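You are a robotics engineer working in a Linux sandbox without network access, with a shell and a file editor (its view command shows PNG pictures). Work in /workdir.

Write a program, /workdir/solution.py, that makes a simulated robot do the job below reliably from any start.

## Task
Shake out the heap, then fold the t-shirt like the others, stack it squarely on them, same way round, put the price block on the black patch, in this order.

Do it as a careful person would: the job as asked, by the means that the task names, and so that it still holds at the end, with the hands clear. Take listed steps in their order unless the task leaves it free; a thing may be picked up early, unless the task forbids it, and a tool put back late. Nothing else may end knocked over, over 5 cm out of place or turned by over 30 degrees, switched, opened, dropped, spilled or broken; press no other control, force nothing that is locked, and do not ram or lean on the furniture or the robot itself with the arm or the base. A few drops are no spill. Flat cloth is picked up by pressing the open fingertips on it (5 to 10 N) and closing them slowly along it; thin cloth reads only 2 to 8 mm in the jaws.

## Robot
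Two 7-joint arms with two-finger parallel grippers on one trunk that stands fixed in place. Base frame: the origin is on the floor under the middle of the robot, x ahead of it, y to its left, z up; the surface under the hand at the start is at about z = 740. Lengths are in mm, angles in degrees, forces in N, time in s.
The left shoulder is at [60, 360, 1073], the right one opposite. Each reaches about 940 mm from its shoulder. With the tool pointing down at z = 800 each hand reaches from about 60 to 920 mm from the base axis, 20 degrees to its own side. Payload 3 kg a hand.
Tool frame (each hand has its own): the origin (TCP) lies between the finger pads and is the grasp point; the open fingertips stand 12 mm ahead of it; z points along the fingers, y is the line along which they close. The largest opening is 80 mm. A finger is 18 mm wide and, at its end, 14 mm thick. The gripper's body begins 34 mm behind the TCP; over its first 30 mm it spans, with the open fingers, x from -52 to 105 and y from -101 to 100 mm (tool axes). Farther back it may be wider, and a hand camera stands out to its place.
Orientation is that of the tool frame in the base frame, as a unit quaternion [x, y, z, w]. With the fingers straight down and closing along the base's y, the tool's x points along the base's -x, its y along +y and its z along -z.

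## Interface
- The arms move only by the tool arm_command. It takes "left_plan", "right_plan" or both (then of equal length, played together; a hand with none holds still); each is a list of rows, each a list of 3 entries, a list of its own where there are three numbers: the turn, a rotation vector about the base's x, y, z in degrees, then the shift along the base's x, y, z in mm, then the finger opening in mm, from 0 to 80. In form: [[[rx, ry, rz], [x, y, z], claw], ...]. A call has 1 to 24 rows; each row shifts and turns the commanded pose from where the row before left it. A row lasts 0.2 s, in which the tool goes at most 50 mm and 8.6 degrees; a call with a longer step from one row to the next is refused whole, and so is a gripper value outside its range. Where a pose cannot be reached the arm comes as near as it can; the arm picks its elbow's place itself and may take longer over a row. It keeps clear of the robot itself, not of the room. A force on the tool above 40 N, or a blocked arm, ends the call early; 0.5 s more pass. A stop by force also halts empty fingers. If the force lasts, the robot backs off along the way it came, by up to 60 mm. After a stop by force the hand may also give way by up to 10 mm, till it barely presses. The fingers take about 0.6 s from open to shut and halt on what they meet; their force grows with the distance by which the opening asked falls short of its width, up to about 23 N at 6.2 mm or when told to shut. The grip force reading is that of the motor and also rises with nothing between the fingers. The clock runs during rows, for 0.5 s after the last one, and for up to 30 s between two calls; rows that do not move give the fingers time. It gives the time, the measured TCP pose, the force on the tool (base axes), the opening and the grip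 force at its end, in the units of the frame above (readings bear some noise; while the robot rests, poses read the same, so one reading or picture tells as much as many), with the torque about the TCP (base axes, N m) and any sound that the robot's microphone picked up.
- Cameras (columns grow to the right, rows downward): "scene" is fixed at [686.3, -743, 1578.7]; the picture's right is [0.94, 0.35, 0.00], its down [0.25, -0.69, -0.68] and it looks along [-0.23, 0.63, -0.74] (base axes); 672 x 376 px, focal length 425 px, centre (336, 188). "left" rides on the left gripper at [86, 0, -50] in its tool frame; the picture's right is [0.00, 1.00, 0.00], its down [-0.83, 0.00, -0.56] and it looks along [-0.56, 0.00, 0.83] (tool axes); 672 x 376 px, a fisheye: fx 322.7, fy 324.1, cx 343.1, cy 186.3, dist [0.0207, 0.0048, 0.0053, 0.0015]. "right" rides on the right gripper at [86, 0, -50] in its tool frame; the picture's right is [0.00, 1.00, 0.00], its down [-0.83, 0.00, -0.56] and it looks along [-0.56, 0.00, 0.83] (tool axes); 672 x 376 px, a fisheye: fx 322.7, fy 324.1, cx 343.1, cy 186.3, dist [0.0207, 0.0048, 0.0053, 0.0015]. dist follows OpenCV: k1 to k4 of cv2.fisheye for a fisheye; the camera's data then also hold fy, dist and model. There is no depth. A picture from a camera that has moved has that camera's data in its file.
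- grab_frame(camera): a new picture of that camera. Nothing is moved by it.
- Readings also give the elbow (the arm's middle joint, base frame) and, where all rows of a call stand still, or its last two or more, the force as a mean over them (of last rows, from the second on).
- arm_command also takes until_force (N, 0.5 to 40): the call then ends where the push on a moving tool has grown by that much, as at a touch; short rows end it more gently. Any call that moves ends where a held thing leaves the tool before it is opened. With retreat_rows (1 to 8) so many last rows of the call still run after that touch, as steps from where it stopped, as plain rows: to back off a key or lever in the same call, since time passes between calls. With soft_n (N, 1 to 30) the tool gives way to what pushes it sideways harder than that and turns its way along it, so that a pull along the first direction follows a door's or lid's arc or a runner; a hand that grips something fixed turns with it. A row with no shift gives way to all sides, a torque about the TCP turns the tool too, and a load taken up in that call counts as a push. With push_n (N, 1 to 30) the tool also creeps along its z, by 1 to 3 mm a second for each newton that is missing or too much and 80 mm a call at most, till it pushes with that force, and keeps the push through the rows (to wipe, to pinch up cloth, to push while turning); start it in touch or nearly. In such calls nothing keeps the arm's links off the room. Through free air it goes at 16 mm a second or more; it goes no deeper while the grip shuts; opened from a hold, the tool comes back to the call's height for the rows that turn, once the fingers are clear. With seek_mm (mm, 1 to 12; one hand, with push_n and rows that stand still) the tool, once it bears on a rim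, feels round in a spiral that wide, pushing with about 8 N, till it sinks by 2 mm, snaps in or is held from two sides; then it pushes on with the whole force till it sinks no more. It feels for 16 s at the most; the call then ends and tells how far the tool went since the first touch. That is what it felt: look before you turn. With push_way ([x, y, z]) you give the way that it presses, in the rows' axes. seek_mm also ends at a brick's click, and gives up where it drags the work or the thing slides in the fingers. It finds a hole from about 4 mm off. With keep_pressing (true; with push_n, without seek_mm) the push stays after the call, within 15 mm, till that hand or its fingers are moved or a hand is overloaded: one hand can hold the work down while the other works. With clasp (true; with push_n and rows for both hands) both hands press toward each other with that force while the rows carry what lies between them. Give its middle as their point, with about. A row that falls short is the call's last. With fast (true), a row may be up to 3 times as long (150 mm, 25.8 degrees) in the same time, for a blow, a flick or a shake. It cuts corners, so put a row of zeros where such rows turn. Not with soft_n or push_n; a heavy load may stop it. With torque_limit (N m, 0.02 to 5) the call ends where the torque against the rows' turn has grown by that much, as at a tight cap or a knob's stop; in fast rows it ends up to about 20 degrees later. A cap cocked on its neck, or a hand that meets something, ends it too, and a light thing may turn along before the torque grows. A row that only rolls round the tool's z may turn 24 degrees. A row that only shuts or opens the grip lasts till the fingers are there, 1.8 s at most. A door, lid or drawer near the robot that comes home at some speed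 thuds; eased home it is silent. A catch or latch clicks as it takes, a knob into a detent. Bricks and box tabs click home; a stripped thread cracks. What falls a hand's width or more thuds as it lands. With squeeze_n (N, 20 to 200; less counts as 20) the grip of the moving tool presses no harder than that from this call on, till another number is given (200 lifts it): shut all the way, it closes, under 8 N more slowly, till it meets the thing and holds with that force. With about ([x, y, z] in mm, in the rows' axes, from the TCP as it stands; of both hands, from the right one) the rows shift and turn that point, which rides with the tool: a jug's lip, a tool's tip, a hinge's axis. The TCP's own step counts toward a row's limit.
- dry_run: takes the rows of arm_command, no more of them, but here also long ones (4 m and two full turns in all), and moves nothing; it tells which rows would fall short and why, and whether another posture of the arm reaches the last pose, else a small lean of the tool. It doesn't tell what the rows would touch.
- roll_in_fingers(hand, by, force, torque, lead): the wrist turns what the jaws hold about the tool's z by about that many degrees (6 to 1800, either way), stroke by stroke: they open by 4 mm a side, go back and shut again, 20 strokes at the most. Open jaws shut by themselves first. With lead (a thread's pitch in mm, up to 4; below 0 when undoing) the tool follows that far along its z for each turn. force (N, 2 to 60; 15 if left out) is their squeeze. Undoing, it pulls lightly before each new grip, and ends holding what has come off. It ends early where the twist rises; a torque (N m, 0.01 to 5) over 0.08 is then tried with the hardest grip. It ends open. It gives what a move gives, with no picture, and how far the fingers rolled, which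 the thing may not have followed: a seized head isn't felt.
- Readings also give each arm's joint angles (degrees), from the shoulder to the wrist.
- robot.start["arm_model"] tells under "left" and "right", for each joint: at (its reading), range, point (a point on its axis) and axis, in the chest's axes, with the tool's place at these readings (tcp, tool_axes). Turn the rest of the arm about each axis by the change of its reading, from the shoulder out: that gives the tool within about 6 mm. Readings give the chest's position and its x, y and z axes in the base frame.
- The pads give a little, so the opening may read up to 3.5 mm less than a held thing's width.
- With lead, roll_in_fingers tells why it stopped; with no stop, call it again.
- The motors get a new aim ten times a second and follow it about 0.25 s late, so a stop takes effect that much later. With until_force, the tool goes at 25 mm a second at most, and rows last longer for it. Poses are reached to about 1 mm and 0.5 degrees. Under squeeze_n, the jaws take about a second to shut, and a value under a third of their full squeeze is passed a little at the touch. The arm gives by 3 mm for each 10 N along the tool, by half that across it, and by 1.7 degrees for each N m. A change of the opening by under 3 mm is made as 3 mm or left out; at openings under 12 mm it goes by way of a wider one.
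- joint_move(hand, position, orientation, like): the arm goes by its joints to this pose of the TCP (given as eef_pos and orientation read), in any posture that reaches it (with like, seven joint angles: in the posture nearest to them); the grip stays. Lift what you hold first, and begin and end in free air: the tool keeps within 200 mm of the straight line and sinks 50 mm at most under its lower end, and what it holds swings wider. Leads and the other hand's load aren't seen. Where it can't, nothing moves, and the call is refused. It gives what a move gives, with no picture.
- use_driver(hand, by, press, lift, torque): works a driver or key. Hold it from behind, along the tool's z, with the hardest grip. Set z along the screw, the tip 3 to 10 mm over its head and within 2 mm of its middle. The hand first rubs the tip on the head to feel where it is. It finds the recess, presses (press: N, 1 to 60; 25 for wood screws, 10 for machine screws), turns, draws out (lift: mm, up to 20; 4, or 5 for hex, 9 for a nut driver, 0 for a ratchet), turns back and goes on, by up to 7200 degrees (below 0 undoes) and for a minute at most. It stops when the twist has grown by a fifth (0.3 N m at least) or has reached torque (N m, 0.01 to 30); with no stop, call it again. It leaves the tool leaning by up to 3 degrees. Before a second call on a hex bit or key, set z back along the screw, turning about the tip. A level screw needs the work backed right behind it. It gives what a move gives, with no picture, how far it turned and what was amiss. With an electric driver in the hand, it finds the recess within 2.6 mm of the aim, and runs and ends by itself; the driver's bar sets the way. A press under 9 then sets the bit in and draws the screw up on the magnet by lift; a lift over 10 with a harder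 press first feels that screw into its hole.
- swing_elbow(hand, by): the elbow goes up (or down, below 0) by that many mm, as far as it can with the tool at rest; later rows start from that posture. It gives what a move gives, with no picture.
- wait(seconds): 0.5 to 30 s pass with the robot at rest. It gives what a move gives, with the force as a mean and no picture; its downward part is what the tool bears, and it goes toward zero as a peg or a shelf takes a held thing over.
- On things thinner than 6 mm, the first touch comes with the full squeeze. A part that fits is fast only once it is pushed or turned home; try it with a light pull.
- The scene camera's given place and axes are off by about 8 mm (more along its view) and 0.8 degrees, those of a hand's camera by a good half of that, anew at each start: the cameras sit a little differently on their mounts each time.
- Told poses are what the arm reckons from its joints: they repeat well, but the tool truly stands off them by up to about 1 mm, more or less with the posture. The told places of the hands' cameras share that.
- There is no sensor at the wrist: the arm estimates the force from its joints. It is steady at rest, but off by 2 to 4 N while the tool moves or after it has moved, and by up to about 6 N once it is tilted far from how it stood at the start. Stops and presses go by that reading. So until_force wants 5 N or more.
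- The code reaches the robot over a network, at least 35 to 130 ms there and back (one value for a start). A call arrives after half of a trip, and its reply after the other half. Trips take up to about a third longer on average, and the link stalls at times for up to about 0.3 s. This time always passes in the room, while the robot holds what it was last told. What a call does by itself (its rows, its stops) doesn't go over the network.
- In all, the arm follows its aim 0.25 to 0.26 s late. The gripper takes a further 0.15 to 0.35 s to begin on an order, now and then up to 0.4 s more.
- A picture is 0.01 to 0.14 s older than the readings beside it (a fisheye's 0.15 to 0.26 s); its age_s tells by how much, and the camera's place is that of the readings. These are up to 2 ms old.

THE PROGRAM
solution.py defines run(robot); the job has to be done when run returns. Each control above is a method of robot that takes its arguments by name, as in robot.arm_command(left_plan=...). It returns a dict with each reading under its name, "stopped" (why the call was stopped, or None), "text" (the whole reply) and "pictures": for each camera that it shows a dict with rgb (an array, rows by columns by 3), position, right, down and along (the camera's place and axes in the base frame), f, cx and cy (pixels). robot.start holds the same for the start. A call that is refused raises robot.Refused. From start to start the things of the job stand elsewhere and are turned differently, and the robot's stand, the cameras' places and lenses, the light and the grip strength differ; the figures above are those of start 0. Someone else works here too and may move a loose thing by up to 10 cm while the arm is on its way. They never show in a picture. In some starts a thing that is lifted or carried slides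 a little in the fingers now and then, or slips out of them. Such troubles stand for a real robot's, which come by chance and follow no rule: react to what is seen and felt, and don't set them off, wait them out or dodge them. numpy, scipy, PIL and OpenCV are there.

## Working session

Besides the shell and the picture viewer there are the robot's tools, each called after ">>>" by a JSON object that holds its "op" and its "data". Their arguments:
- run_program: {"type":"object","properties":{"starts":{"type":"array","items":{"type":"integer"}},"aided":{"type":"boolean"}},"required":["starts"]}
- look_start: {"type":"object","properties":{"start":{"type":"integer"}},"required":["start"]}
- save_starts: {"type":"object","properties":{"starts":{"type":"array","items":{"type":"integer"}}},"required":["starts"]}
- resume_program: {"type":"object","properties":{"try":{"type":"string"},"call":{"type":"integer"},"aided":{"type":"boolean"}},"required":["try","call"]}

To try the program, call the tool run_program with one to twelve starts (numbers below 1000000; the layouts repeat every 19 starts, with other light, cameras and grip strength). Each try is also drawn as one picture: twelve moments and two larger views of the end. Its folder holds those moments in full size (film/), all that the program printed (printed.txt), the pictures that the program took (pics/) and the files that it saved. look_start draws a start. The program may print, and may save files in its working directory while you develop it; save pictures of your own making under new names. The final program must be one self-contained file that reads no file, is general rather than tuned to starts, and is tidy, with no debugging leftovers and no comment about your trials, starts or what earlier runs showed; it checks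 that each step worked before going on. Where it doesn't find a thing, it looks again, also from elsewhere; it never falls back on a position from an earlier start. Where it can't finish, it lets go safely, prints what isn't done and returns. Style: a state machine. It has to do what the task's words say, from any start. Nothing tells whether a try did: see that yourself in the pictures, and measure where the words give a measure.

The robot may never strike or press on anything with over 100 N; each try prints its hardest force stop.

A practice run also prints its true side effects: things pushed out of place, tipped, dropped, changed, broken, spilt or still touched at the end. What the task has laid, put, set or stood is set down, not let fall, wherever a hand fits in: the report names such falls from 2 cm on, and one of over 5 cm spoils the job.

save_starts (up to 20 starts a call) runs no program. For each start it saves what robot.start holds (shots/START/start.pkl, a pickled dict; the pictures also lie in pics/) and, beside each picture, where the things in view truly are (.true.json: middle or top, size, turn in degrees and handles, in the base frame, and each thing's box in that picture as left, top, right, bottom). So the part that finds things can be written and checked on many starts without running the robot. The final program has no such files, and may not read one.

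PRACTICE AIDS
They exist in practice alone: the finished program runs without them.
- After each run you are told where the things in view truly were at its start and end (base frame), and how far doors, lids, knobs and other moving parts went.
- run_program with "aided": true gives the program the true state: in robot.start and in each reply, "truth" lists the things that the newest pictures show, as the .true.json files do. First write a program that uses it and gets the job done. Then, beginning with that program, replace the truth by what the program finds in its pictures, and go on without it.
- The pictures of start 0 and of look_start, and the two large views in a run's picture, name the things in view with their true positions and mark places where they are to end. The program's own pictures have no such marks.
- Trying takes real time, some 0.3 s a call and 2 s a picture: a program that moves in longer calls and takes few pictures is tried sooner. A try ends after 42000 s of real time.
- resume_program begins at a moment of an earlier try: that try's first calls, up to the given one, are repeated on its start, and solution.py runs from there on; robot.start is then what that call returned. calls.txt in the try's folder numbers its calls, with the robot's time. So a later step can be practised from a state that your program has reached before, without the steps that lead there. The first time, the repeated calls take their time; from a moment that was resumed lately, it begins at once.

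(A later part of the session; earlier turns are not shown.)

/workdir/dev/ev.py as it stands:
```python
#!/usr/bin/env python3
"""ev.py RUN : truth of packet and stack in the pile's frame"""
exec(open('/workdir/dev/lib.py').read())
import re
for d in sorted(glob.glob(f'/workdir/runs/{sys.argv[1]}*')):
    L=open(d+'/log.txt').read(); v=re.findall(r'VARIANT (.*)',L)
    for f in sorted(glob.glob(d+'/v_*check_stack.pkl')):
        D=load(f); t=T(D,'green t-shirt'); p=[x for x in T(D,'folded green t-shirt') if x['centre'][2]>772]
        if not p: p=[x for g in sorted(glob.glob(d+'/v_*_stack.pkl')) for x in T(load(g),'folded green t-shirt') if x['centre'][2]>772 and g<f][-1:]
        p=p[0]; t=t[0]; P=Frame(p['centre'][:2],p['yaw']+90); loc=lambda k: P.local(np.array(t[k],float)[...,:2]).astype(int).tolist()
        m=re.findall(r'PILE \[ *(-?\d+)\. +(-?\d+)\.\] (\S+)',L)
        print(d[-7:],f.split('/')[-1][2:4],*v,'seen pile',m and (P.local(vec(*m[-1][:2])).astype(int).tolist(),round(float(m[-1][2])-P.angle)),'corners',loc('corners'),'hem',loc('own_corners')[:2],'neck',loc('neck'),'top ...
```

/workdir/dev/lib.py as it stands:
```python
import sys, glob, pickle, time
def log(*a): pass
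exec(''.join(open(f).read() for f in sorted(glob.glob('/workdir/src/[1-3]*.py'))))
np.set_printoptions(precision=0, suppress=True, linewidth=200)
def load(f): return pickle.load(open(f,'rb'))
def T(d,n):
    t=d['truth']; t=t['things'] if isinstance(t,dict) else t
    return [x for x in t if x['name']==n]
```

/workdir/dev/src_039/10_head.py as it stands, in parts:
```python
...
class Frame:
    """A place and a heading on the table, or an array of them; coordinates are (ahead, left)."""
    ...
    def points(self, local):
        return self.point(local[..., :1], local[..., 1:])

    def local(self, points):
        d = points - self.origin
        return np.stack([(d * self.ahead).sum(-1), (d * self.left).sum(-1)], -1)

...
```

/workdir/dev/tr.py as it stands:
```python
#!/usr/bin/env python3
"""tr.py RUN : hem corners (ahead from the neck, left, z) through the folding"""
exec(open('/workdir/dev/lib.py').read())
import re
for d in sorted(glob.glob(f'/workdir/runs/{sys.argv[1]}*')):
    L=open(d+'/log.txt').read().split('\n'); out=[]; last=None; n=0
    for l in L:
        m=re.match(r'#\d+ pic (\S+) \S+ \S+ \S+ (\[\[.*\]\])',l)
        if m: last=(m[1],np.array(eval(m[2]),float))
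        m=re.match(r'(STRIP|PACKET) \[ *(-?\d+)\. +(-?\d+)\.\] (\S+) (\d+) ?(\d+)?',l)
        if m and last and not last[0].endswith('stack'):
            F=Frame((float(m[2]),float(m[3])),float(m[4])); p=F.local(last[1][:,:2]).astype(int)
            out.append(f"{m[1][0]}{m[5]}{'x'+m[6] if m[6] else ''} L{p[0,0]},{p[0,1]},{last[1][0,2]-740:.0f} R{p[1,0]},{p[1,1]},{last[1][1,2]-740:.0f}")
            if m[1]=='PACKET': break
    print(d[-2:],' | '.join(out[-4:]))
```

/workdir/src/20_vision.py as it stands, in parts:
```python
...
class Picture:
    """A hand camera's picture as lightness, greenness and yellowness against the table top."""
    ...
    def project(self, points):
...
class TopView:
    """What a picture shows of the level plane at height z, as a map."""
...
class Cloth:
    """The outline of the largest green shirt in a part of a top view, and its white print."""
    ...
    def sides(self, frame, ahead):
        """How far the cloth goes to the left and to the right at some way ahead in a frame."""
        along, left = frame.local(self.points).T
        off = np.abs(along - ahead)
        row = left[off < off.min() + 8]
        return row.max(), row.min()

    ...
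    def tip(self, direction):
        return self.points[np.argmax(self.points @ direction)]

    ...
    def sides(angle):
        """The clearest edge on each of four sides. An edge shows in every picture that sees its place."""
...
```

>>> {"op": "run_program", "data": {"starts": [76,77,78,79,81,82,84,86,87,90,91,92], "aided": true}}

```text
start 76: the program ran to its end; ended at 280 s after 210 calls; force stops 0; side effects: none; picture: runs/044_start76/film.png
truly, at the start (base frame, mm): green t-shirt middle [748.0, 158.0, 775.0], its own corners (two of the hem, then the upper outer ends) [[649.0, 172.0, 742.0], [728.0, 127.0, 741.0], [791.0, 66.0, 741.0], [750.0, 262.0, 741.0]], the middle of its top edge [853.0, 161.0, 748.0], 23% lying open; price block middle [343.0, -235.0, 755.0], turned -92.0 degrees; black patch top [413.0, -412.0, 754.0], turned -90.0 degrees; folded green t-shirt middle [578.0, -417.0, 782.0], turned -89.0 degrees; folded green t-shirt middle [584.0, -411.0, 762.0], turned -92.0 degrees; pine display board middle [533.0, -413.0, 747.0], turned -90.0 degrees
truly, at the end (base frame, mm): green t-shirt middle [549.0, -403.0, 805.0], its own corners (two of the hem, then the upper outer ends) [[627.0, -324.0, 801.0], [622.0, -485.0, 803.0], [560.0, -399.0, 799.0], [563.0, -398.0, 808.0]], the middle of its top edge [650.0, -390.0, 794.0], 31% lying open; price block middle [413.0, -406.0, 769.0], turned -92.0 degrees; black patch top [415.0, -410.0, 754.0], turned -90.0 degrees; folded green t-shirt middle [580.0, -414.0, 782.0], turned -89.0 degrees; folded green t-shirt middle [586.0, -409.0, 762.0], turned -91.0 degrees; pine display board middle [535.0, -410.0, 747.0], turned -90.0 degrees
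Done

start 77: the program ran to its end; ended at 370 s after 280 calls; force stops 0; side effects: none; picture: runs/044_start77/film.png
truly, at the start (base frame, mm): green t-shirt middle [677.0, 442.0, 775.0], its own corners (two of the hem, then the upper outer ends) [[641.0, 349.0, 742.0], [703.0, 416.0, 741.0], [776.0, 464.0, 741.0], [577.0, 467.0, 741.0]], the middle of its top edge [698.0, 545.0, 748.0], 23% lying open; price block middle [630.0, -193.0, 755.0], turned -63.0 degrees; black patch top [780.0, -320.0, 754.0], turned -46.0 degrees; folded green t-shirt middle [901.0, -207.0, 782.0], turned -44.0 degrees; pine display board middle [866.0, -236.0, 747.0], turned -46.0 degrees; folded green t-shirt middle [902.0, -199.0, 762.0], turned -47.0 degrees
truly, at the end (base frame, mm): green t-shirt middle [896.0, -202.0, 804.0], its own corners (two of the hem, then the upper outer ends) [[904.0, -75.0, 796.0], [985.0, -181.0, 807.0], [918.0, -174.0, 797.0], [939.0, -203.0, 807.0]], the middle of its top edge [955.0, -122.0, 794.0], 31% lying open; price block middle [781.0, -314.0, 769.0], turned -42.0 degrees; black patch top [786.0, -312.0, 754.0], turned -42.0 degrees; pine display board middle [867.0, -223.0, 747.0], turned -42.0 degrees; folded green t-shirt middle [900.0, -192.0, 782.0], turned -41.0 degrees; folded green t-shirt middle [900.0, -184.0, 762.0], turned -44.0 degrees
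Done

start 78: the program ran to its end; ended at 422 s after 284 calls; force stops 0; side effects: none; picture: runs/044_start78/film.png
truly, at the start (base frame, mm): green t-shirt middle [664.0, 80.0, 775.0], its own corners (two of the hem, then the upper outer ends) [[580.0, 27.0, 742.0], [669.0, 44.0, 741.0], [756.0, 38.0, 741.0], [599.0, 161.0, 741.0]], the middle of its top edge [743.0, 150.0, 748.0], 23% lying open; price block middle [315.0, -329.0, 755.0], turned -98.0 degrees; black patch top [337.0, -526.0, 754.0], turned -98.0 degrees; folded green t-shirt middle [499.0, -553.0, 782.0], turned -97.0 degrees; folded green t-shirt middle [504.0, -549.0, 762.0], turned -99.0 degrees; pine display board middle [455.0, -543.0, 747.0], turned -98.0 degrees
truly, at the end (base frame, mm): green t-shirt middle [490.0, -552.0, 805.0], its own corners (two of the hem, then the upper outer ends) [[584.0, -496.0, 800.0], [555.0, -629.0, 798.0], [514.0, -576.0, 797.0], [500.0, -516.0, 803.0]], the middle of its top edge [596.0, -559.0, 794.0], 31% lying open; price block middle [340.0, -526.0, 769.0], turned -96.0 degrees; black patch top [341.0, -527.0, 754.0], turned -97.0 degrees; folded green t-shirt middle [504.0, -552.0, 782.0], turned -96.0 degrees; folded green t-shirt middle [509.0, -547.0, 762.0], turned -99.0 degrees; pine display board middle [460.0, -542.0, 747.0], turned -97.0 degrees
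Done

start 79: the program ran to its end; ended at 311 s after 252 calls; force stops 0; side effects: none; picture: runs/044_start79/film.png
truly, at the start (base frame, mm): green t-shirt middle [660.0, 389.0, 775.0], its own corners (two of the hem, then the upper outer ends) [[617.0, 299.0, 742.0], [683.0, 362.0, 741.0], [760.0, 403.0, 741.0], [562.0, 423.0, 741.0]], the middle of its top edge [689.0, 490.0, 748.0], 23% lying open; price block middle [616.0, -195.0, 755.0], turned -60.0 degrees; black patch top [835.0, -304.0, 754.0], turned -35.0 degrees; pine display board middle [904.0, -206.0, 747.0], turned -35.0 degrees; folded green t-shirt middle [934.0, -172.0, 782.0], turned -34.0 degrees; folded green t-shirt middle [930.0, -162.0, 762.0], turned -37.0 degrees
truly, at the end (base frame, mm): green t-shirt middle [922.0, -173.0, 806.0], its own corners (two of the hem, then the upper outer ends) [[906.0, -71.0, 798.0], [1012.0, -167.0, 800.0], [957.0, -190.0, 800.0], [949.0, -153.0, 814.0]], the middle of its top edge [984.0, -83.0, 794.0], 32% lying open; price block middle [828.0, -297.0, 769.0], turned -35.0 degrees; black patch top [833.0, -296.0, 754.0], turned -35.0 degrees; pine display board middle [901.0, -198.0, 747.0], turned -35.0 degrees; folded green t-shirt middle [932.0, -162.0, 782.0], turned -34.0 degrees; folded green t-shirt middle [927.0, -153.0, 762.0], turned -36.0 degrees
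Done

start 81: the program ran to its end; ended at 270 s after 197 calls; force stops 0; side effects: stall board was pushed out of place; picture: runs/044_start81/film.png
truly, at the start (base frame, mm): green t-shirt middle [683.0, 422.0, 775.0], its own corners (two of the hem, then the upper outer ends) [[608.0, 356.0, 742.0], [693.0, 387.0, 741.0], [781.0, 395.0, 741.0], [605.0, 491.0, 741.0]], the middle of its top edge [749.0, 503.0, 748.0], 22% lying open; price block middle [653.0, -217.0, 755.0], turned -40.0 degrees; black patch top [831.0, -316.0, 754.0], turned -41.0 degrees
truly, at the end (base frame, mm): green t-shirt middle [570.0, 187.0, 762.0], its own corners (two of the hem, then the upper outer ends) [[547.0, 243.0, 741.0], [581.0, 115.0, 741.0], [565.0, 166.0, 752.0], [561.0, 187.0, 765.0]], the middle of its top edge [578.0, 201.0, 742.0], 20% lying open; price block middle [653.0, -217.0, 755.0], turned -40.0 degrees; black patch top [634.0, -42.0, 754.0], turned -77.0 degrees; pine display board middle [751.0, -16.0, 747.0], turned -77.0 degrees; folded green t-shirt middle [796.0, -11.0, 782.0], turned -76.0 degrees; folded green t-shirt middle [794.0, -6.0, 762.0], turned -78.0 degrees
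stack: a move is out of reach
Not done: slide the board back to its place
Not done: stack it on the pile
Not done: put the price block on the patch

start 82: the program ran to its end; ended at 824 s after 603 calls; force stops 0; side effects: none; picture: runs/044_start82/film.png
truly, at the start (base frame, mm): green t-shirt middle [795.0, 183.0, 775.0], its own corners (two of the hem, then the upper outer ends) [[695.0, 177.0, 742.0], [782.0, 149.0, 741.0], [856.0, 102.0, 741.0], [776.0, 285.0, 741.0]], the middle of its top edge [897.0, 207.0, 748.0], 22% lying open; price block middle [303.0, -232.0, 755.0], turned -89.0 degrees; black patch top [341.0, -415.0, 754.0], turned -96.0 degrees; folded green t-shirt middle [505.0, -435.0, 782.0], turned -95.0 degrees; folded green t-shirt middle [511.0, -431.0, 762.0], turned -97.0 degrees; pine display board middle [461.0, -427.0, 747.0], turned -96.0 degrees
truly, at the end (base frame, mm): green t-shirt middle [500.0, 18.0, 747.0], its own corners (two of the hem, then the upper outer ends) [[660.0, 168.0, 743.0], [672.0, -111.0, 742.0], [428.0, -207.0, 757.0], [422.0, 224.0, 748.0]], the middle of its top edge [501.0, 13.0, 746.0], 70% lying open; price block middle [303.0, -232.0, 755.0], turned -89.0 degrees; black patch top [341.0, -415.0, 754.0], turned -96.0 degrees; folded green t-shirt middle [505.0, -435.0, 782.0], turned -95.0 degrees; folded green t-shirt middle [511.0, -431.0, 762.0], turned -97.0 degrees; pine display board middle [461.0, -427.0, 747.0], turned -96.0 degrees
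shake_out: the cloth is not in the fingers
fold_half: the cloth is not in the fingers
fold_half: the cloth is not in the fingers
fold_half: the cloth is not in the fingers
fold_half: the cloth is not in the fingers
fold_half: the cloth is not in the fingers
fold_half: the cloth is not in the fingers
fold_half: the cloth is not in the fingers
shake_out: the cloth is not in the fingers
Not done: shake out the heap
Not done: fold the t-shirt
Not done: stack it on the pile
Not done: put the price block on the patch

start 84: the program ran to its end; ended at 311 s after 253 calls; force stops 0; side effects: none; picture: runs/044_start84/film.png
truly, at the start (base frame, mm): green t-shirt middle [678.0, 419.0, 775.0], its own corners (two of the hem, then the upper outer ends) [[634.0, 330.0, 742.0], [701.0, 391.0, 741.0], [779.0, 432.0, 741.0], [580.0, 454.0, 741.0]], the middle of its top edge [708.0, 520.0, 748.0], 23% lying open; price block middle [631.0, -215.0, 755.0], turned -20.0 degrees; black patch top [800.0, -281.0, 754.0], turned -54.0 degrees; folded green t-shirt middle [936.0, -188.0, 782.0], turned -53.0 degrees; pine display board middle [897.0, -211.0, 747.0], turned -54.0 degrees; folded green t-shirt middle [937.0, -182.0, 762.0], turned -56.0 degrees
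truly, at the end (base frame, mm): green t-shirt middle [916.0, -176.0, 805.0], its own corners (two of the hem, then the upper outer ends) [[938.0, -75.0, 797.0], [1023.0, -208.0, 806.0], [956.0, -181.0, 806.0], [914.0, -157.0, 805.0]], the middle of its top edge [1002.0, -118.0, 794.0], 32% lying open; price block middle [790.0, -266.0, 769.0], turned -53.0 degrees; black patch top [796.0, -266.0, 754.0], turned -53.0 degrees; pine display board middle [891.0, -194.0, 747.0], turned -53.0 degrees; folded green t-shirt middle [930.0, -169.0, 782.0], turned -52.0 degrees; folded green t-shirt middle [930.0, -163.0, 762.0], turned -54.0 degrees
Done

start 86: the program ran to its end; ended at 344 s after 263 calls; force stops 0; side effects: none; picture: runs/044_start86/film.png
truly, at the start (base frame, mm): green t-shirt middle [646.0, 500.0, 775.0], its own corners (two of the hem, then the upper outer ends) [[610.0, 407.0, 742.0], [672.0, 474.0, 741.0], [745.0, 522.0, 741.0], [545.0, 526.0, 741.0]], the middle of its top edge [667.0, 603.0, 748.0], 22% lying open; price block middle [633.0, -149.0, 755.0], turned -56.0 degrees; black patch top [810.0, -255.0, 754.0], turned -41.0 degrees
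truly, at the end (base frame, mm): green t-shirt middle [920.0, -136.0, 804.0], its own corners (two of the hem, then the upper outer ends) [[906.0, -13.0, 787.0], [1040.0, -137.0, 794.0], [996.0, -144.0, 798.0], [941.0, -142.0, 801.0]], the middle of its top edge [974.0, -42.0, 794.0], 33% lying open; price block middle [811.0, -252.0, 769.0], turned -39.0 degrees; black patch top [814.0, -249.0, 754.0], turned -39.0 degrees; pine display board middle [890.0, -157.0, 747.0], turned -39.0 degrees; folded green t-shirt middle [921.0, -124.0, 782.0], turned -38.0 degrees; desk lamp middle [736.0, -722.0, 1088.0], turned -135.0 degrees; folded green t-shirt middle [918.0, -114.0, 762.0], turned -41.0 degrees
Done

start 87: the program ran to its end; ended at 287 s after 224 calls; force stops 0; side effects: none; picture: runs/044_start87/film.png
truly, at the start (base frame, mm): green t-shirt middle [747.0, 156.0, 775.0], its own corners (two of the hem, then the upper outer ends) [[647.0, 149.0, 742.0], [734.0, 122.0, 741.0], [808.0, 75.0, 741.0], [728.0, 258.0, 741.0]], the middle of its top edge [849.0, 179.0, 748.0], 22% lying open; price block middle [296.0, -247.0, 755.0], turned -76.0 degrees; black patch top [383.0, -473.0, 754.0], turned -84.0 degrees; folded green t-shirt middle [548.0, -461.0, 782.0], turned -83.0 degrees; folded green t-shirt middle [553.0, -452.0, 762.0], turned -86.0 degrees; pine display board middle [503.0, -461.0, 747.0], turned -84.0 degrees
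truly, at the end (base frame, mm): green t-shirt middle [529.0, -458.0, 806.0], its own corners (two of the hem, then the upper outer ends) [[605.0, -404.0, 800.0], [606.0, -524.0, 797.0], [546.0, -481.0, 797.0], [522.0, -435.0, 798.0]], the middle of its top edge [633.0, -452.0, 794.0], 31% lying open; price block middle [384.0, -471.0, 769.0], turned -84.0 degrees; black patch top [386.0, -472.0, 754.0], turned -84.0 degrees; folded green t-shirt middle [551.0, -458.0, 782.0], turned -82.0 degrees; folded green t-shirt middle [556.0, -449.0, 762.0], turned -85.0 degrees; pine display board middle [506.0, -459.0, 747.0], turned -84.0 degrees
Done

start 90: the program ran to its end; ended at 302 s after 225 calls; force stops 0; side effects: none; picture: runs/044_start90/film.png
truly, at the start (base frame, mm): green t-shirt middle [764.0, 182.0, 775.0], its own corners (two of the hem, then the upper outer ends) [[663.0, 184.0, 742.0], [748.0, 150.0, 741.0], [817.0, 97.0, 741.0], [753.0, 286.0, 741.0]], the middle of its top edge [867.0, 198.0, 748.0], 23% lying open; price block middle [294.0, -251.0, 755.0], turned -108.0 degrees; black patch top [359.0, -447.0, 754.0], turned -94.0 degrees; folded green t-shirt middle [524.0, -462.0, 782.0], turned -93.0 degrees; folded green t-shirt middle [529.0, -457.0, 762.0], turned -95.0 degrees; pine display board middle [479.0, -455.0, 747.0], turned -94.0 degrees
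truly, at the end (base frame, mm): green t-shirt middle [514.0, -465.0, 804.0], its own corners (two of the hem, then the upper outer ends) [[581.0, -414.0, 800.0], [563.0, -557.0, 793.0], [542.0, -481.0, 805.0], [516.0, -423.0, 811.0]], the middle of its top edge [624.0, -461.0, 794.0], 34% lying open; price block middle [358.0, -452.0, 769.0], turned -95.0 degrees; black patch top [363.0, -448.0, 754.0], turned -94.0 degrees; folded green t-shirt middle [528.0, -464.0, 782.0], turned -93.0 degrees; folded green t-shirt middle [533.0, -459.0, 762.0], turned -96.0 degrees; pine display board middle [483.0, -457.0, 747.0], turned -94.0 degrees
Done

start 91: the program ran to its end; ended at 322 s after 254 calls; force stops 0; side effects: none; picture: runs/044_start91/film.png
truly, at the start (base frame, mm): green t-shirt middle [654.0, 406.0, 775.0], its own corners (two of the hem, then the upper outer ends) [[594.0, 326.0, 742.0], [671.0, 374.0, 741.0], [755.0, 400.0, 741.0], [563.0, 458.0, 741.0]], the middle of its top edge [701.0, 500.0, 748.0], 23% lying open; price block middle [647.0, -201.0, 755.0], turned -23.0 degrees; black patch top [827.0, -314.0, 754.0], turned -35.0 degrees; folded green t-shirt middle [925.0, -181.0, 782.0], turned -34.0 degrees; pine display board middle [896.0, -216.0, 747.0], turned -35.0 degrees; folded green t-shirt middle [921.0, -172.0, 762.0], turned -37.0 degrees
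truly, at the end (base frame, mm): green t-shirt middle [915.0, -177.0, 805.0], its own corners (two of the hem, then the upper outer ends) [[882.0, -45.0, 777.0], [987.0, -151.0, 806.0], [945.0, -174.0, 803.0], [913.0, -153.0, 800.0]], the middle of its top edge [952.0, -79.0, 794.0], 32% lying open; price block middle [827.0, -307.0, 769.0], turned -34.0 degrees; black patch top [829.0, -306.0, 754.0], turned -34.0 degrees; pine display board middle [896.0, -207.0, 747.0], turned -34.0 degrees; folded green t-shirt middle [925.0, -171.0, 782.0], turned -33.0 degrees; folded green t-shirt middle [921.0, -162.0, 762.0], turned -35.0 degrees
Done

start 92: the program ran to its end; ended at 505 s after 365 calls; force stops 0; side effects: none; picture: runs/044_start92/film.png
truly, at the start (base frame, mm): green t-shirt middle [713.0, -103.0, 775.0], its own corners (two of the hem, then the upper outer ends) [[622.0, -144.0, 742.0], [713.0, -139.0, 741.0], [798.0, -157.0, 741.0], [659.0, -14.0, 741.0]], the middle of its top edge [800.0, -44.0, 748.0], 23% lying open; price block middle [294.0, -484.0, 755.0], turned -96.0 degrees; black patch top [345.0, -668.0, 754.0], turned -90.0 degrees; folded green t-shirt middle [511.0, -670.0, 782.0], turned -88.0 degrees; pine display board middle [465.0, -667.0, 747.0], turned -90.0 degrees; folded green t-shirt middle [517.0, -665.0, 762.0], turned -91.0 degrees
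truly, at the end (base frame, mm): green t-shirt middle [504.0, -669.0, 806.0], its own corners (two of the hem, then the upper outer ends) [[587.0, -629.0, 802.0], [591.0, -737.0, 802.0], [513.0, -693.0, 797.0], [503.0, -638.0, 807.0]], the middle of its top edge [603.0, -657.0, 794.0], 29% lying open; price block middle [350.0, -669.0, 769.0], turned -91.0 degrees; black patch top [354.0, -668.0, 754.0], turned -89.0 degrees; folded green t-shirt middle [519.0, -670.0, 782.0], turned -88.0 degrees; folded green t-shirt middle [525.0, -664.0, 762.0], turned -91.0 degrees; pine display board middle [474.0, -666.0, 747.0], turned -89.0 degrees
fold_half: a hand did not get to its place
Done
```

```bash
cd /workdir; python3 dev/tr.py 044; python3 dev/ev.py 044; grep -H "TROUBLE\|REFUSED\|>>\|Error\|SHELF" runs/044*/log.txt | grep -v "changed by as much" | sed 's/runs.044_//; s/.log.txt//' | cut -c1-200 | head -40
```

```text
76 S0 L164,23,15 R172,-41,12 | S188 L157,17,13 R162,-41,10 | P184x188 L-63,29,5 R-55,-30,7
77 S0 L191,37,28 R195,-35,14 | S174 L165,150,11 R173,-28,12 | S175 L183,23,16 R177,-25,12 | P191x185 L-102,26,11 R-79,-24,6
78 S0 L180,28,12 R175,-32,16 | S175 L157,21,11 R152,-32,16 | P188x192 L-76,12,4 R-61,-49,6
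79 S0 L161,23,13 R177,-33,18 | S173 L144,18,16 R164,-21,17 | P200x190 L-43,1,11 R-48,-50,11
81 S0 L205,91,15 R193,-40,16 | S178 L184,108,11 R173,-31,19 | S179 L169,10,13 R178,-26,19 | P191x195 L-78,29,5 R-78,-35,7
82 S174 L130,-37,15 R156,19,21 | S173 L130,-35,17 R152,22,21 | S174 L131,-34,16 R154,23,21 | S174 L131,-27,25 R149,24,20
84 S0 L165,24,9 R188,-33,15 | S175 L145,33,9 R171,-23,15 | P189x189 L-57,23,6 R-75,-43,6
86 S0 L194,47,12 R186,-41,15 | S186 L188,81,16 R170,-30,15 | P189x197 L-93,28,12 R-67,-74,9
87 S0 L188,29,16 R183,-26,17 | S188 L194,97,7 R165,-20,15 | S189 L165,10,6 R171,-18,16 | P188x198 L-67,15,9 R-68,-49,7
90 S0 L194,67,20 R182,-36,20 | S188 L160,146,11 R166,-31,16 | S189 L179,28,22 R171,-32,16 | P198x196 L-69,13,11 R-71,-35,7
91 S0 L210,84,7 R187,-38,15 | S192 L210,94,12 R175,-22,14 | P191x197 L-97,71,7 R-77,-76,4
92 S179 L-99,46,50 R-122,-41,35 | S0 L201,44,23 R174,-37,14 | S167 L176,29,9 R156,-28,13 | P185x172 L-86,23,12 R-75,-33,6
start76 31 (168, 45) seen pile ([-9, 0], 1) corners [[-104, 101], [-103, -89], [73, -64], [39, 120]] hem [[49, 88], [40, -72]] neck [70, 22] top 829 mid [-29, 10]
start77 35 (182, 43) seen pile ([-5, -7], 0) corners [[-94, -92], [75, -97], [78, 99], [-91, 86]] hem [[91, 74], [65, -56]] neck [88, 3] top 824 mid [-9, -2]
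start78 39 (168, 45) seen pile ([0, -1], 0) corners [[-97, 89], [-95, -98], [87, -83], [89, 76]] hem [[75, 63], [58, -71]] neck [92, 1] top 823 mid [-14, -1]
start79 32 (168, 45) seen pile ([-4, 1], 0) corners [[-102, -87], [96, -74], [80, 92], [-103, 84]] hem [[61, 71], [39, -70]] neck [94, 0] top 825 mid [-14, 1]
start84 32 (182, 43) seen pile ([-5, -1], 0) corners [[-102, -89], [83, -79], [82, 89], [-96, 88]] hem [[65, 69], [48, -87]] neck [88, -4] top 822 mid [-15, 3]
start86 33 (182, 43) seen pile ([4, 4], 1) corners [[-85, -107], [88, -85], [87, 84], [-91, 86]] hem [[78, 80], [63, -100]] neck [97, 9] top 822 mid [-9, -6]
start87 33 (182, 43) seen pile ([-1, 1], 0) corners [[-94, 103], [-104, -84], [78, -79], [71, 90]] hem [[61, 47], [46, -72]] neck [82, -4] top 826 mid [-20, 2]
start90 34 (182, 43) seen pile ([0, -7], 0) corners [[-98, 85], [-95, -99], [82, -103], [85, 92]] hem [[50, 51], [40, -91]] neck [96, 8] top 824 mid [-13, -1]
start91 32 (182, 43) seen pile ([2, 3], 1) corners [[-92, -89], [67, -97], [79, 114], [-94, 87]] hem [[82, 105], [52, -41]] neck [91, 27] top 825 mid [-9, 4]
start92 51 (182, 43) seen pile ([-2, 0], 0) corners [[-97, 82], [-99, -83], [64, -97], [80, 85]] hem [[70, 38], [70, -69]] neck [84, 8] top 827 mid [-14, 0]
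start81:TROUBLE a move is out of reach
start82:TROUBLE the cloth is not in the fingers
start82:TROUBLE the cloth is not in the fingers
start82:TROUBLE the cloth is not in the fingers
start82:TROUBLE the cloth is not in the fingers
start82:TROUBLE the cloth is not in the fingers
start82:TROUBLE the cloth is not in the fingers
start82:TROUBLE the cloth is not in the fingers
start82:TROUBLE the cloth is not in the fingers
start82:TROUBLE the cloth is not in the fingers
start92:      >> left hand out of reach, approached as far as the arm can: row 13 (row 13: the arm would meet the other arm; short by 9.0 mm and 0.0 degrees)
start92:TROUBLE a hand did not get to its place
start92:SHELF -11
```

```bash
cd /workdir
S="76 77 78 79 84 86 87 90 91 92"; python3 dev/zoom.py /tmp/a.png 5 150 812 $(for s in $S; do ls runs/044_start$s/v_*check_stack.pkl | tail -1; done)
python3 dev/zoom.py /tmp/b.png 6 215 0 $(for s in $S 81 82; do f=$(ls runs/044_start$s/v_*fold_half.pkl | tail -1); n=$(basename $f | cut -d_ -f2); ls runs/044_start$s/v_$(printf %02d $((10#$n-1)))_*.pkl; done)
```

```text
(no output)
```

View /tmp/a.png

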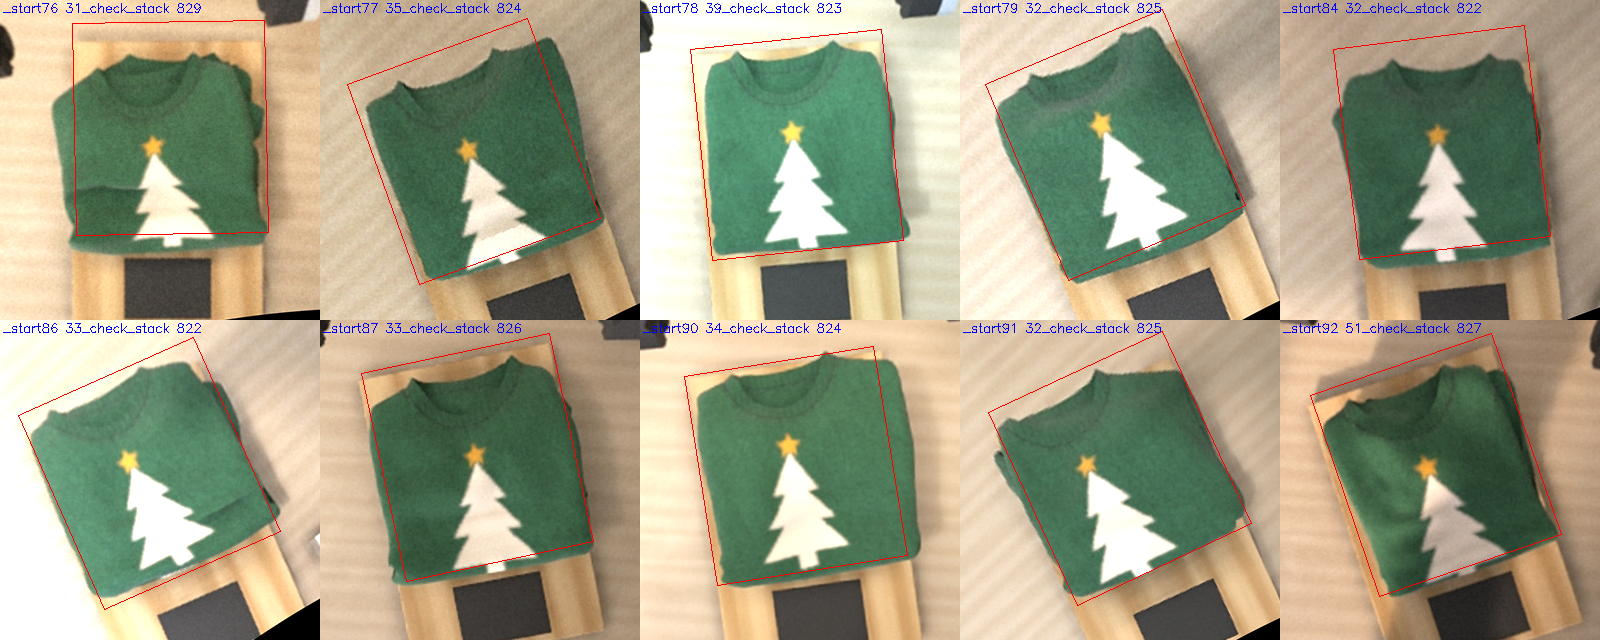

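View /tmp/b.png

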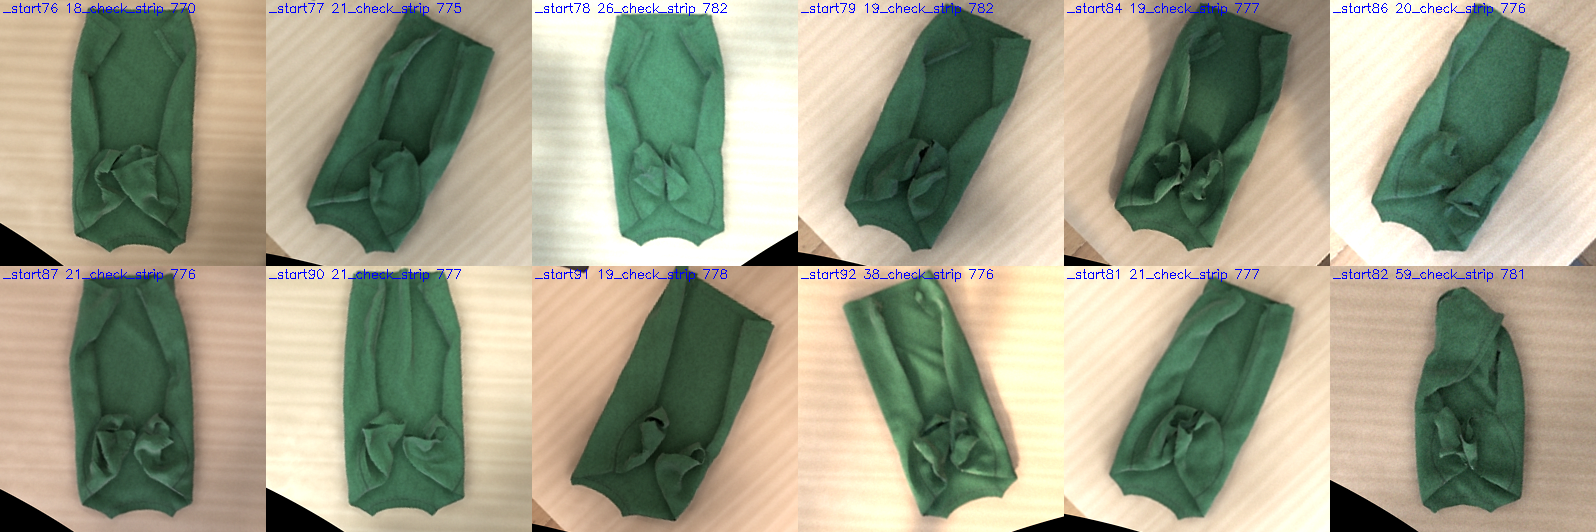

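```bash
cd /workdir && cat > dev/steps.py <<'E'
#!/usr/bin/env python3
"""steps.py out RUN starts... : the folding steps in the frame of the spread shirt"""
exec(open('/workdir/dev/lib.py').read())
import re
rows=[]; N=int(sys.argv[2])
for s in sys.argv[4:]:
    d=f'/workdir/runs/{sys.argv[3]}_start{s}'; F=None; ims=[]; last=None; on=False
    def add(tag):
        p=load(f'{d}/v_{tag}.pkl')['pic']; P=Picture(p); g=(np.arange(266)[::-1]-133)*1.7
        xy=F.points(np.dstack(np.meshgrid(g,g,indexing='ij'))); u,v=P.project(np.dstack([xy,np.full(xy.shape[:2],748)]))
        im=cv2.remap(np.ascontiguousarray(p['rgb'][...,::-1]),u,v,cv2.INTER_CUBIC); im=np.clip(im*(190/np.percentile(im,85))*1.25,0,255).astype('u1')
        for t in (-90,0,90): im[::4,int(132-t/1.7)]=(0,0,255)
        cv2.putText(im,f'{s} {tag}',(2,10),0,.38,(255,0,0)); ims.append(im)
    for l in open(d+'/log.txt'):
        m=re.match(r'#\d+ pic (\S+)',l)
        if m: last=m[1]
        m=re.match(r'SPREAD \[ *(-?\d+)\. +(-?\d+)\.\] (\S+)',l)
        if m and not on: F=Frame((float(m[1]),float(m[2])),float(m[3])); sp=last
        if l.startswith('== fold_') and not on: on=True; add(sp)
        if on and l.startswith(('STRIP','PACKET','SIDES')) and len(ims)<N:
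            add(last)
            if l.startswith('PACKET'): break
    while len(ims)<N: ims.append(np.zeros_like(ims[0]))
    rows+=ims
while len(rows)%6: rows.append(np.zeros_like(rows[0]))
cv2.imwrite(sys.argv[1],np.vstack([np.hstack(rows[i:i+6]) for i in range(0,len(rows),6)]))
E
python3 dev/steps.py /tmp/a.png 3 044 77 86 91 82 76 78 81 90
```

```text
(no output)
```

View /tmp/a.png

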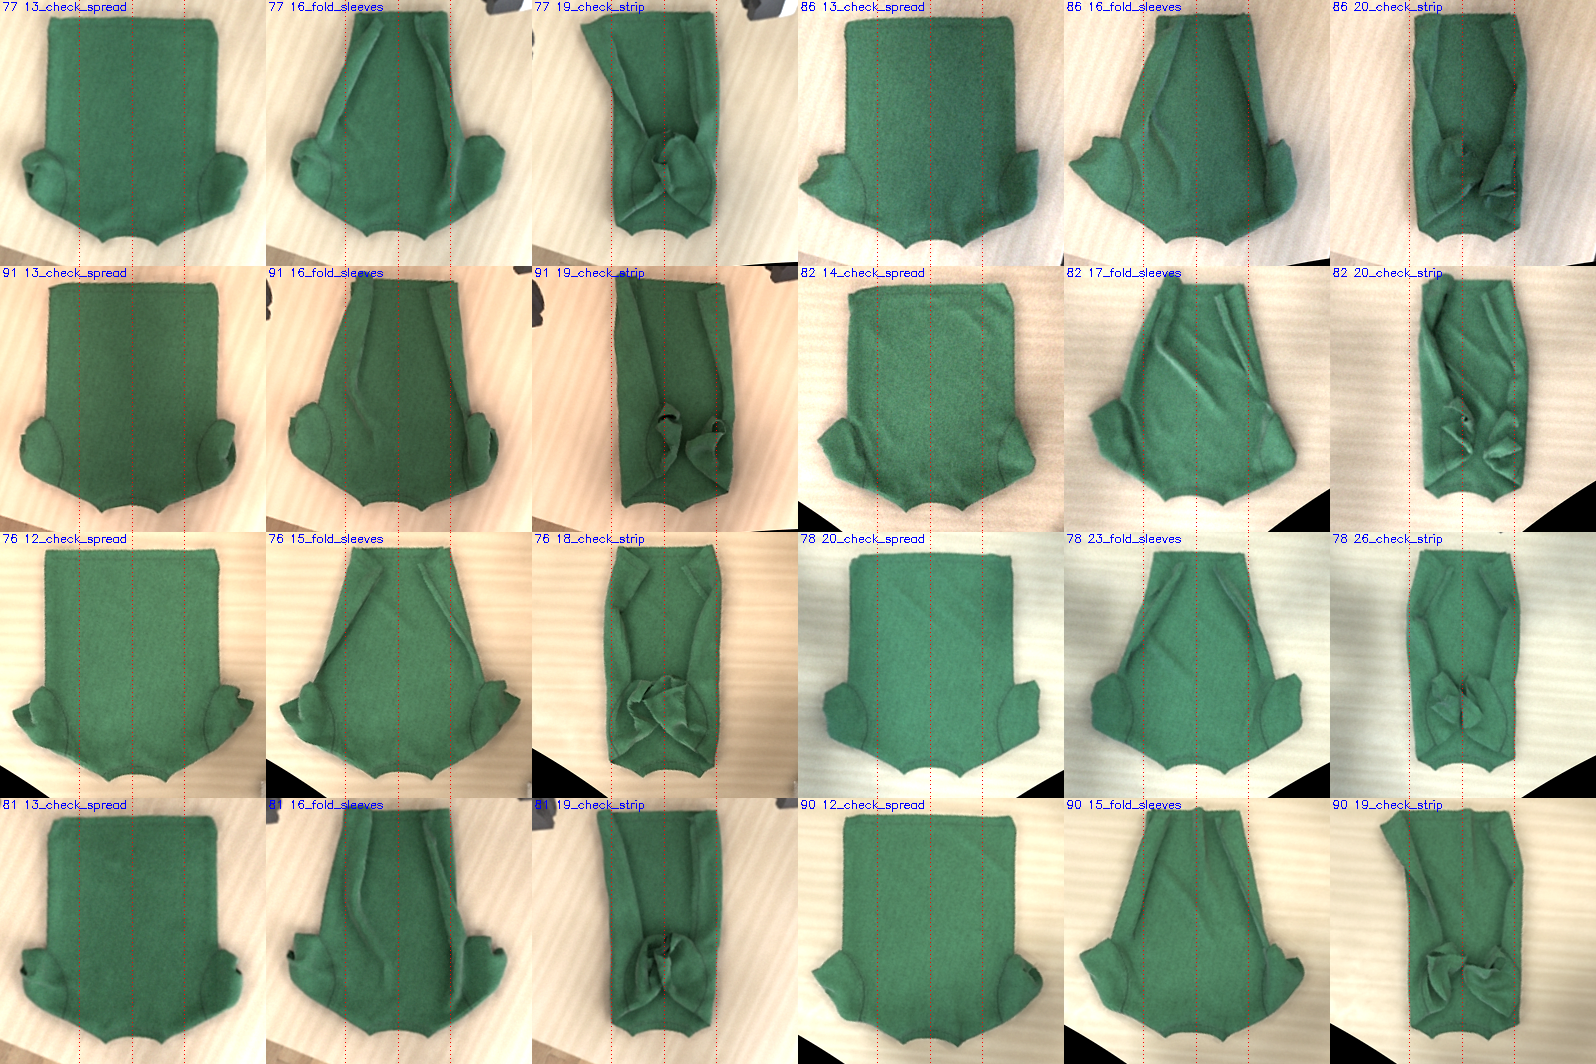

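```bash
cd /workdir && cat > dev/sl.py <<'E'
exec(open('/workdir/dev/lib.py').read())
import re
for run in sys.argv[1:]:
  for d in sorted(glob.glob(f'/workdir/runs/{run}*')):
    st=0; pins=[]; last=None
    for l in open(d+'/log.txt'):
        m=re.match(r'#\d+ pic (\S+) \S+ \S+ \S+ (\[\[.*\]\])',l)
        if m: last=(m[1],np.array(eval(m[2]),float))
        m=re.match(r'SPREAD \[ *(-?\d+)\. +(-?\d+)\.\] (\S+)',l)
        if m and not st: F=Frame((float(m[1]),float(m[2])),float(m[3])); n0=F.local(last[1][4,:2]); cf=F.local(last[1][2:4,:2])
        if l.startswith('== fold_sleeves'): st=1
        m=re.match(r'#\d+ \[.*?\] fold_sleeves/pinch_corner/pinch \|\w (\[\d+,-?\d+,7[56]\d\]) Fz\S+ w(\S+)',l)
        if m: pins.append((F.local(np.array(eval(m[1])[:2],float)),float(m[2])))
        if st and l.startswith('STRIP') and 'check_strip' in last[0]:
            c=Cloth(TopView(Picture(load(f'{d}/v_{last[0]}.pkl')['pic']),F.origin,747)); n=F.local(last[1][4,:2])
            S=np.array([c.sides(F,a) for a in (-160,-130,-90,-40,20,100)])-n[1]
            print(d[-11:-8],d[-2:],'neck',int(n0[1]),'->',int(n[1]),'| L pin',pins[0][0],pins[0][1],'cuff',int(cf[1,1]),S[:,0],'| R',pins[1][0],pins[1][1],int(cf[0,1]),-S[:,1]); break
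E
python3 dev/sl.py 039 044
```

```text
039 57 neck -9 -> 2 | L pin [-85. 189.] 8.7 cuff 197 [ 85.  91.  92.  87.  86. 103.] | R [ -89. -178.] 3.0 -171 [ 80.  85.  85.  88.  96. 131.]
039 58 neck -2 -> -1 | L pin [-118.  166.] 3.6 cuff 164 [ 78.  79.  80.  80.  81. 118.] | R [-111. -160.] 2.4 -144 [ 94.  94.  94.  98. 104. 109.]
039 59 neck -1 -> 2 | L pin [-121.  179.] 2.2 cuff 170 [ 82.  82.  83.  81.  81. 110.] | R [-123. -167.] 1.9 -143 [101. 106. 105. 103. 107. 114.]
039 61 neck 0 -> -3 | L pin [-60. 187.] 4.1 cuff 162 [ 85.  86.  84.  82.  82. 116.] | R [-112. -162.] 2.6 -153 [88. 88. 89. 89. 94. 95.]
039 63 neck 1 -> -12 | L pin [-94. 178.] 2.9 cuff 178 [100. 103. 104. 104. 106. 129.] | R [-121. -177.] 2.9 -156 [78. 79. 81. 82. 86. 97.]
039 64 neck -6 -> -5 | L pin [-80. 194.] 4.6 cuff 195 [ 93.  93.  91.  87.  87. 123.] | R [ -95. -169.] 3.0 -159 [ 81.  82.  85.  87.  90. 113.]
039 66 neck 9 -> 10 | L pin [-107.  173.] 4.1 cuff 166 [69. 71. 72. 72. 74. 98.] | R [-116. -158.] 1.9 -150 [106. 107. 106. 107. 114. 140.]
039 68 neck -4 -> -4 | L pin [-93. 207.] 2.8 cuff 209 [ 92.  94.  94.  92.  94. 114.] | R [ -74. -201.] 2.9 -186 [ 82.  90.  90.  88.  88. 110.]
039 69 neck 4 -> -10 | L pin [-98. 168.] 5.0 cuff 165 [ 82.  83.  83.  84.  85. 121.] | R [-114. -165.] 3.5 -144 [ 82.  83.  84.  81.  88. 101.]
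039 73 neck -9 -> -20 | L pin [-77. 180.] 2.9 cuff 157 [105. 107. 109. 110. 116. 120.] | R [-118. -170.] 3.8 -156 [68. 68. 69. 70. 74. 88.]
039 74 neck 0 -> -8 | L pin [-98. 179.] 3.3 cuff 172 [ 87.  90.  92.  93. 102. 109.] | R [-113. -158.] 3.0 -137 [ 87.  87.  88.  95.  98. 103.]
039 75 neck 4 -> 3 | L pin [-92. 166.] 4.2 cuff 180 [ 75.  74.  75.  73.  73. 108.] | R [ -86. -185.] 2.6 -171 [107. 107. 105. 104. 108. 114.]
044 76 neck -9 -> -10 | L pin [-80. 191.] 2.4 cuff 187 [103. 108. 107. 107. 113. 110.] | R [ -65. -197.] 2.5 -179 [75. 80. 82. 81. 82. 84.]
044 77 neck 3 -> 9 | L pin [-70. 171.] 4.0 cuff 185 [72. 76. 78. 77. 77. 97.] | R [ -72. -165.] 3.7 -163 [ 88.  92.  97.  97. 102. 102.]
044 78 neck -1 -> 2 | L pin [-99. 168.] 3.2 cuff 156 [75. 78. 81. 85. 91. 91.] | R [ -96. -170.] 3.5 -159 [91. 90. 91. 91. 97. 98.]
044 79 neck -2 -> -17 | L pin [-84. 186.] 2.8 cuff 200 [ 87.  92.  95.  98. 103. 105.] | R [-103. -156.] 3.4 -150 [72. 75. 77. 77. 77. 76.]
044 81 neck 1 -> 10 | L pin [-75. 174.] 4.0 cuff 181 [77. 80. 81. 79. 82. 91.] | R [ -71. -169.] 3.1 -163 [ 89.  92.  98. 101. 107. 108.]
044 82 neck 1 -> 2 | L pin [-51. 167.] 4.4 cuff 163 [57. 61. 63. 65. 67. 71.] | R [-106. -159.] 2.1 -139 [ 93. 105. 109. 111. 113. 109.]
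044 84 neck 1 -> -14 | L pin [-66. 175.] 3.9 cuff 165 [87. 90. 92. 93. 98. 99.] | R [ -97. -162.] 3.3 -155 [84. 83. 82. 83. 87. 88.]
044 86 neck 0 -> 1 | L pin [-56. 206.] 2.6 cuff 211 [73. 75. 79. 82. 82. 78.] | R [-112. -158.] 1.9 -151 [100. 102. 104. 106. 108. 110.]
044 87 neck -5 -> -11 | L pin [-44. 179.] 2.4 cuff 162 [ 94.  99. 103. 102. 109. 115.] | R [ -82. -169.] 2.4 -176 [80. 83. 85. 86. 89. 87.]
044 90 neck 1 -> 8 | L pin [-51. 186.] 3.2 cuff 167 [80. 81. 83. 82. 82. 90.] | R [ -78. -170.] 3.2 -169 [103. 104. 105. 107. 108. 110.]
044 91 neck 17 -> 27 | L pin [-75. 175.] 4.0 cuff 188 [44. 46. 48. 49. 51. 56.] | R [-108. -154.] 1.4 -157 [136. 143. 144. 146. 145. 139.]
044 92 neck -7 -> -17 | L pin [-50. 172.] 3.6 cuff 160 [ 90.  95.  95.  97.  98. 101.] | R [ -78. -168.] 3.6 -152 [75. 75. 76. 74. 73. 74.]
```

```bash
cd /workdir && cat > /tmp/t.py <<'E'
exec(open('/workdir/dev/lib.py').read())
import re
for run in ('044','039'):
  for d in sorted(glob.glob(f'/workdir/runs/{run}*')):
    st=0; last=None; out=[]; necks=[]
    for l in open(d+'/log.txt'):
        m=re.match(r'#\d+ pic (\S+) (\S+) \S+ \S+ (\[\[.*\]\])',l)
        if m:
            last=(m[1],np.array(eval(m[3]),float),m[2])
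            if st: necks.append(int(F.local(last[1][4,:2])[1]-n0))
            if st and 'fold_corners' in m[1] and len(necks)==2: out.append(('Lcorner',F.local(last[1][0,:2]).astype(int).tolist(),int(last[1][0,2]-740)))
        m=re.match(r'SPREAD \[ *(-?\d+)\. +(-?\d+)\.\] (\S+)',l)
        if m and not st: F=Frame((float(m[1]),float(m[2])),float(m[3])); sp=last; n0=F.local(last[1][4,:2])[1]
        if l.startswith('== fold_'): st=1
        m=re.match(r'#\d+ \[.*?\] fold_corners/pinch_corner/pinch \|(\w) (\[\d+,-?\d+,7[56]\d\]) Fz(\S+) w(\S+)',l)
        if m:
            p=F.local(np.array(eval(m[2])[:2],float)); k=0 if p[1]>0 else 1; out.append((m[1],((F.local(sp[1][k,:2])-p)*(1,1-2*k)).astype(int).tolist(),m[4]))
        m=re.match(r'#\d+ \[.*?\] fold_sleeves/turn_over \|(\w) (\[\d+,-?\d+,\d+\]) Fz(\S+)',l)
        if m and run=='039': out.append(m[3])
        if st and l.startswith('STRIP') and 'check_strip' in last[0]:
            c=Cloth(TopView(Picture(load(f'{d}/v_{sp[0]}.pkl')['pic']),F.origin,744))
            e=np.mean([F.local(sp[1][k,:2])-F.local(c.tip(F.ahead+(1-2*k)*F.left)) for k in (0,1)],0)
            print(d[-2:],sp[2][0],'e',e,'necks',necks,*out); break
E
python3 /tmp/t.py
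```

```text
76 l e [-5.  1.] necks [0, 0, 1, 1, 1, 0] ('l', [3, 4], '2.4') ('Lcorner', [159, 30], 16) ('r', [1, 2], '2.2')
77 l e [1. 1.] necks [0, 4, 1, 1, 5, 5] ('l', [13, 9], '4.7') ('Lcorner', [188, 31], 28) ('r', [1, 8], '2.5')
78 r e [10.  1.] necks [0, 5, 4, 4, 14, 3] ('l', [17, 14], '7.6') ('Lcorner', [181, 30], 14) ('r', [12, 9], '2.4')
79 l e [-2.  3.] necks [0, 0, -2, -2, -2, -15] ('l', [3, 9], '3.1') ('Lcorner', [156, 25], 13) ('r', [3, 0], '2.0')
81 l e [-3.  4.] necks [0, 4, 2, 2, 9, 9] ('l', [2, 10], '3.8') ('Lcorner', [196, 56], 30) ('r', [2, 4], '2.3')
82 l e [ 4. 10.] necks [0, 11, 11, 11, 14, 1] ('l', [15, 20], '3.1') ('Lcorner', [205, 45], 11) ('r', [8, -1], '3.4')
84 l e [-8.  3.] necks [0, 2, -4, -4, -2, -15] ('l', [0, 8], '3.4') ('Lcorner', [162, 23], 9) ('r', [2, 3], '2.4')
86 l e [-6.  7.] necks [0, 6, 5, 5, 10, 0, 0] ('l', [4, 17], '7.5') ('Lcorner', [190, 41], 12) ('l', [0, 0], '2.2')
87 l e [-0. -0.] necks [0, 1, -1, -1, 2, -5, -5] ('l', [11, 4], '2.4') ('Lcorner', [184, 31], 16) ('r', [3, 6], '2.4')
90 l e [-9.  2.] necks [0, 5, 4, 4, 9, 6, 6] ('l', [2, 7], '2.8') ('Lcorner', [188, 49], 23) ('r', [-3, 0], '2.0')
91 l e [ 4. 15.] necks [0, 5, 4, 4, 15, 10] ('l', [12, 25], '3.4') ('Lcorner', [197, 46], 12) ('r', [5, -4], '2.2')
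92 r e [0. 1.] necks [0, 4, 1, 1, 1, -9] ('l', [10, 11], '3.0') ('Lcorner', [195, 47], 23) ('r', [7, 7], '2.5')
57 l e [1. 1.] necks [0, 5, 11] 2.4 2.1
58 l e [-1.  4.] necks [0, 13, 0, 0] 1.1 1.0
59 r e [-4.  1.] necks [0, 13, 4] -0.5 -0.7
61 l e [3. 2.] necks [0, 8, -3] 2.0 1.3
63 l e [-13.  -1.] necks [0, 1, -13] 0.1 1.1
64 l e [10.  4.] necks [0, 8, 0] 2.2 -0.1
66 l e [-7.  5.] necks [0, 11, 1, 1] -0.5 2.2
68 r e [-8.  2.] necks [0, 4, 0] 0.3 0.9
69 l e [-5. -1.] necks [0, 2, -14] -0.4 -1.5
73 r e [-11.   1.] necks [0, 4, -10, -10] -1.7 2.7
74 l e [-1.  5.] necks [0, 5, -8, -8] -0.2 -0.2
75 l e [-10.   4.] necks [0, 0, 0] 1.0 1.1
```

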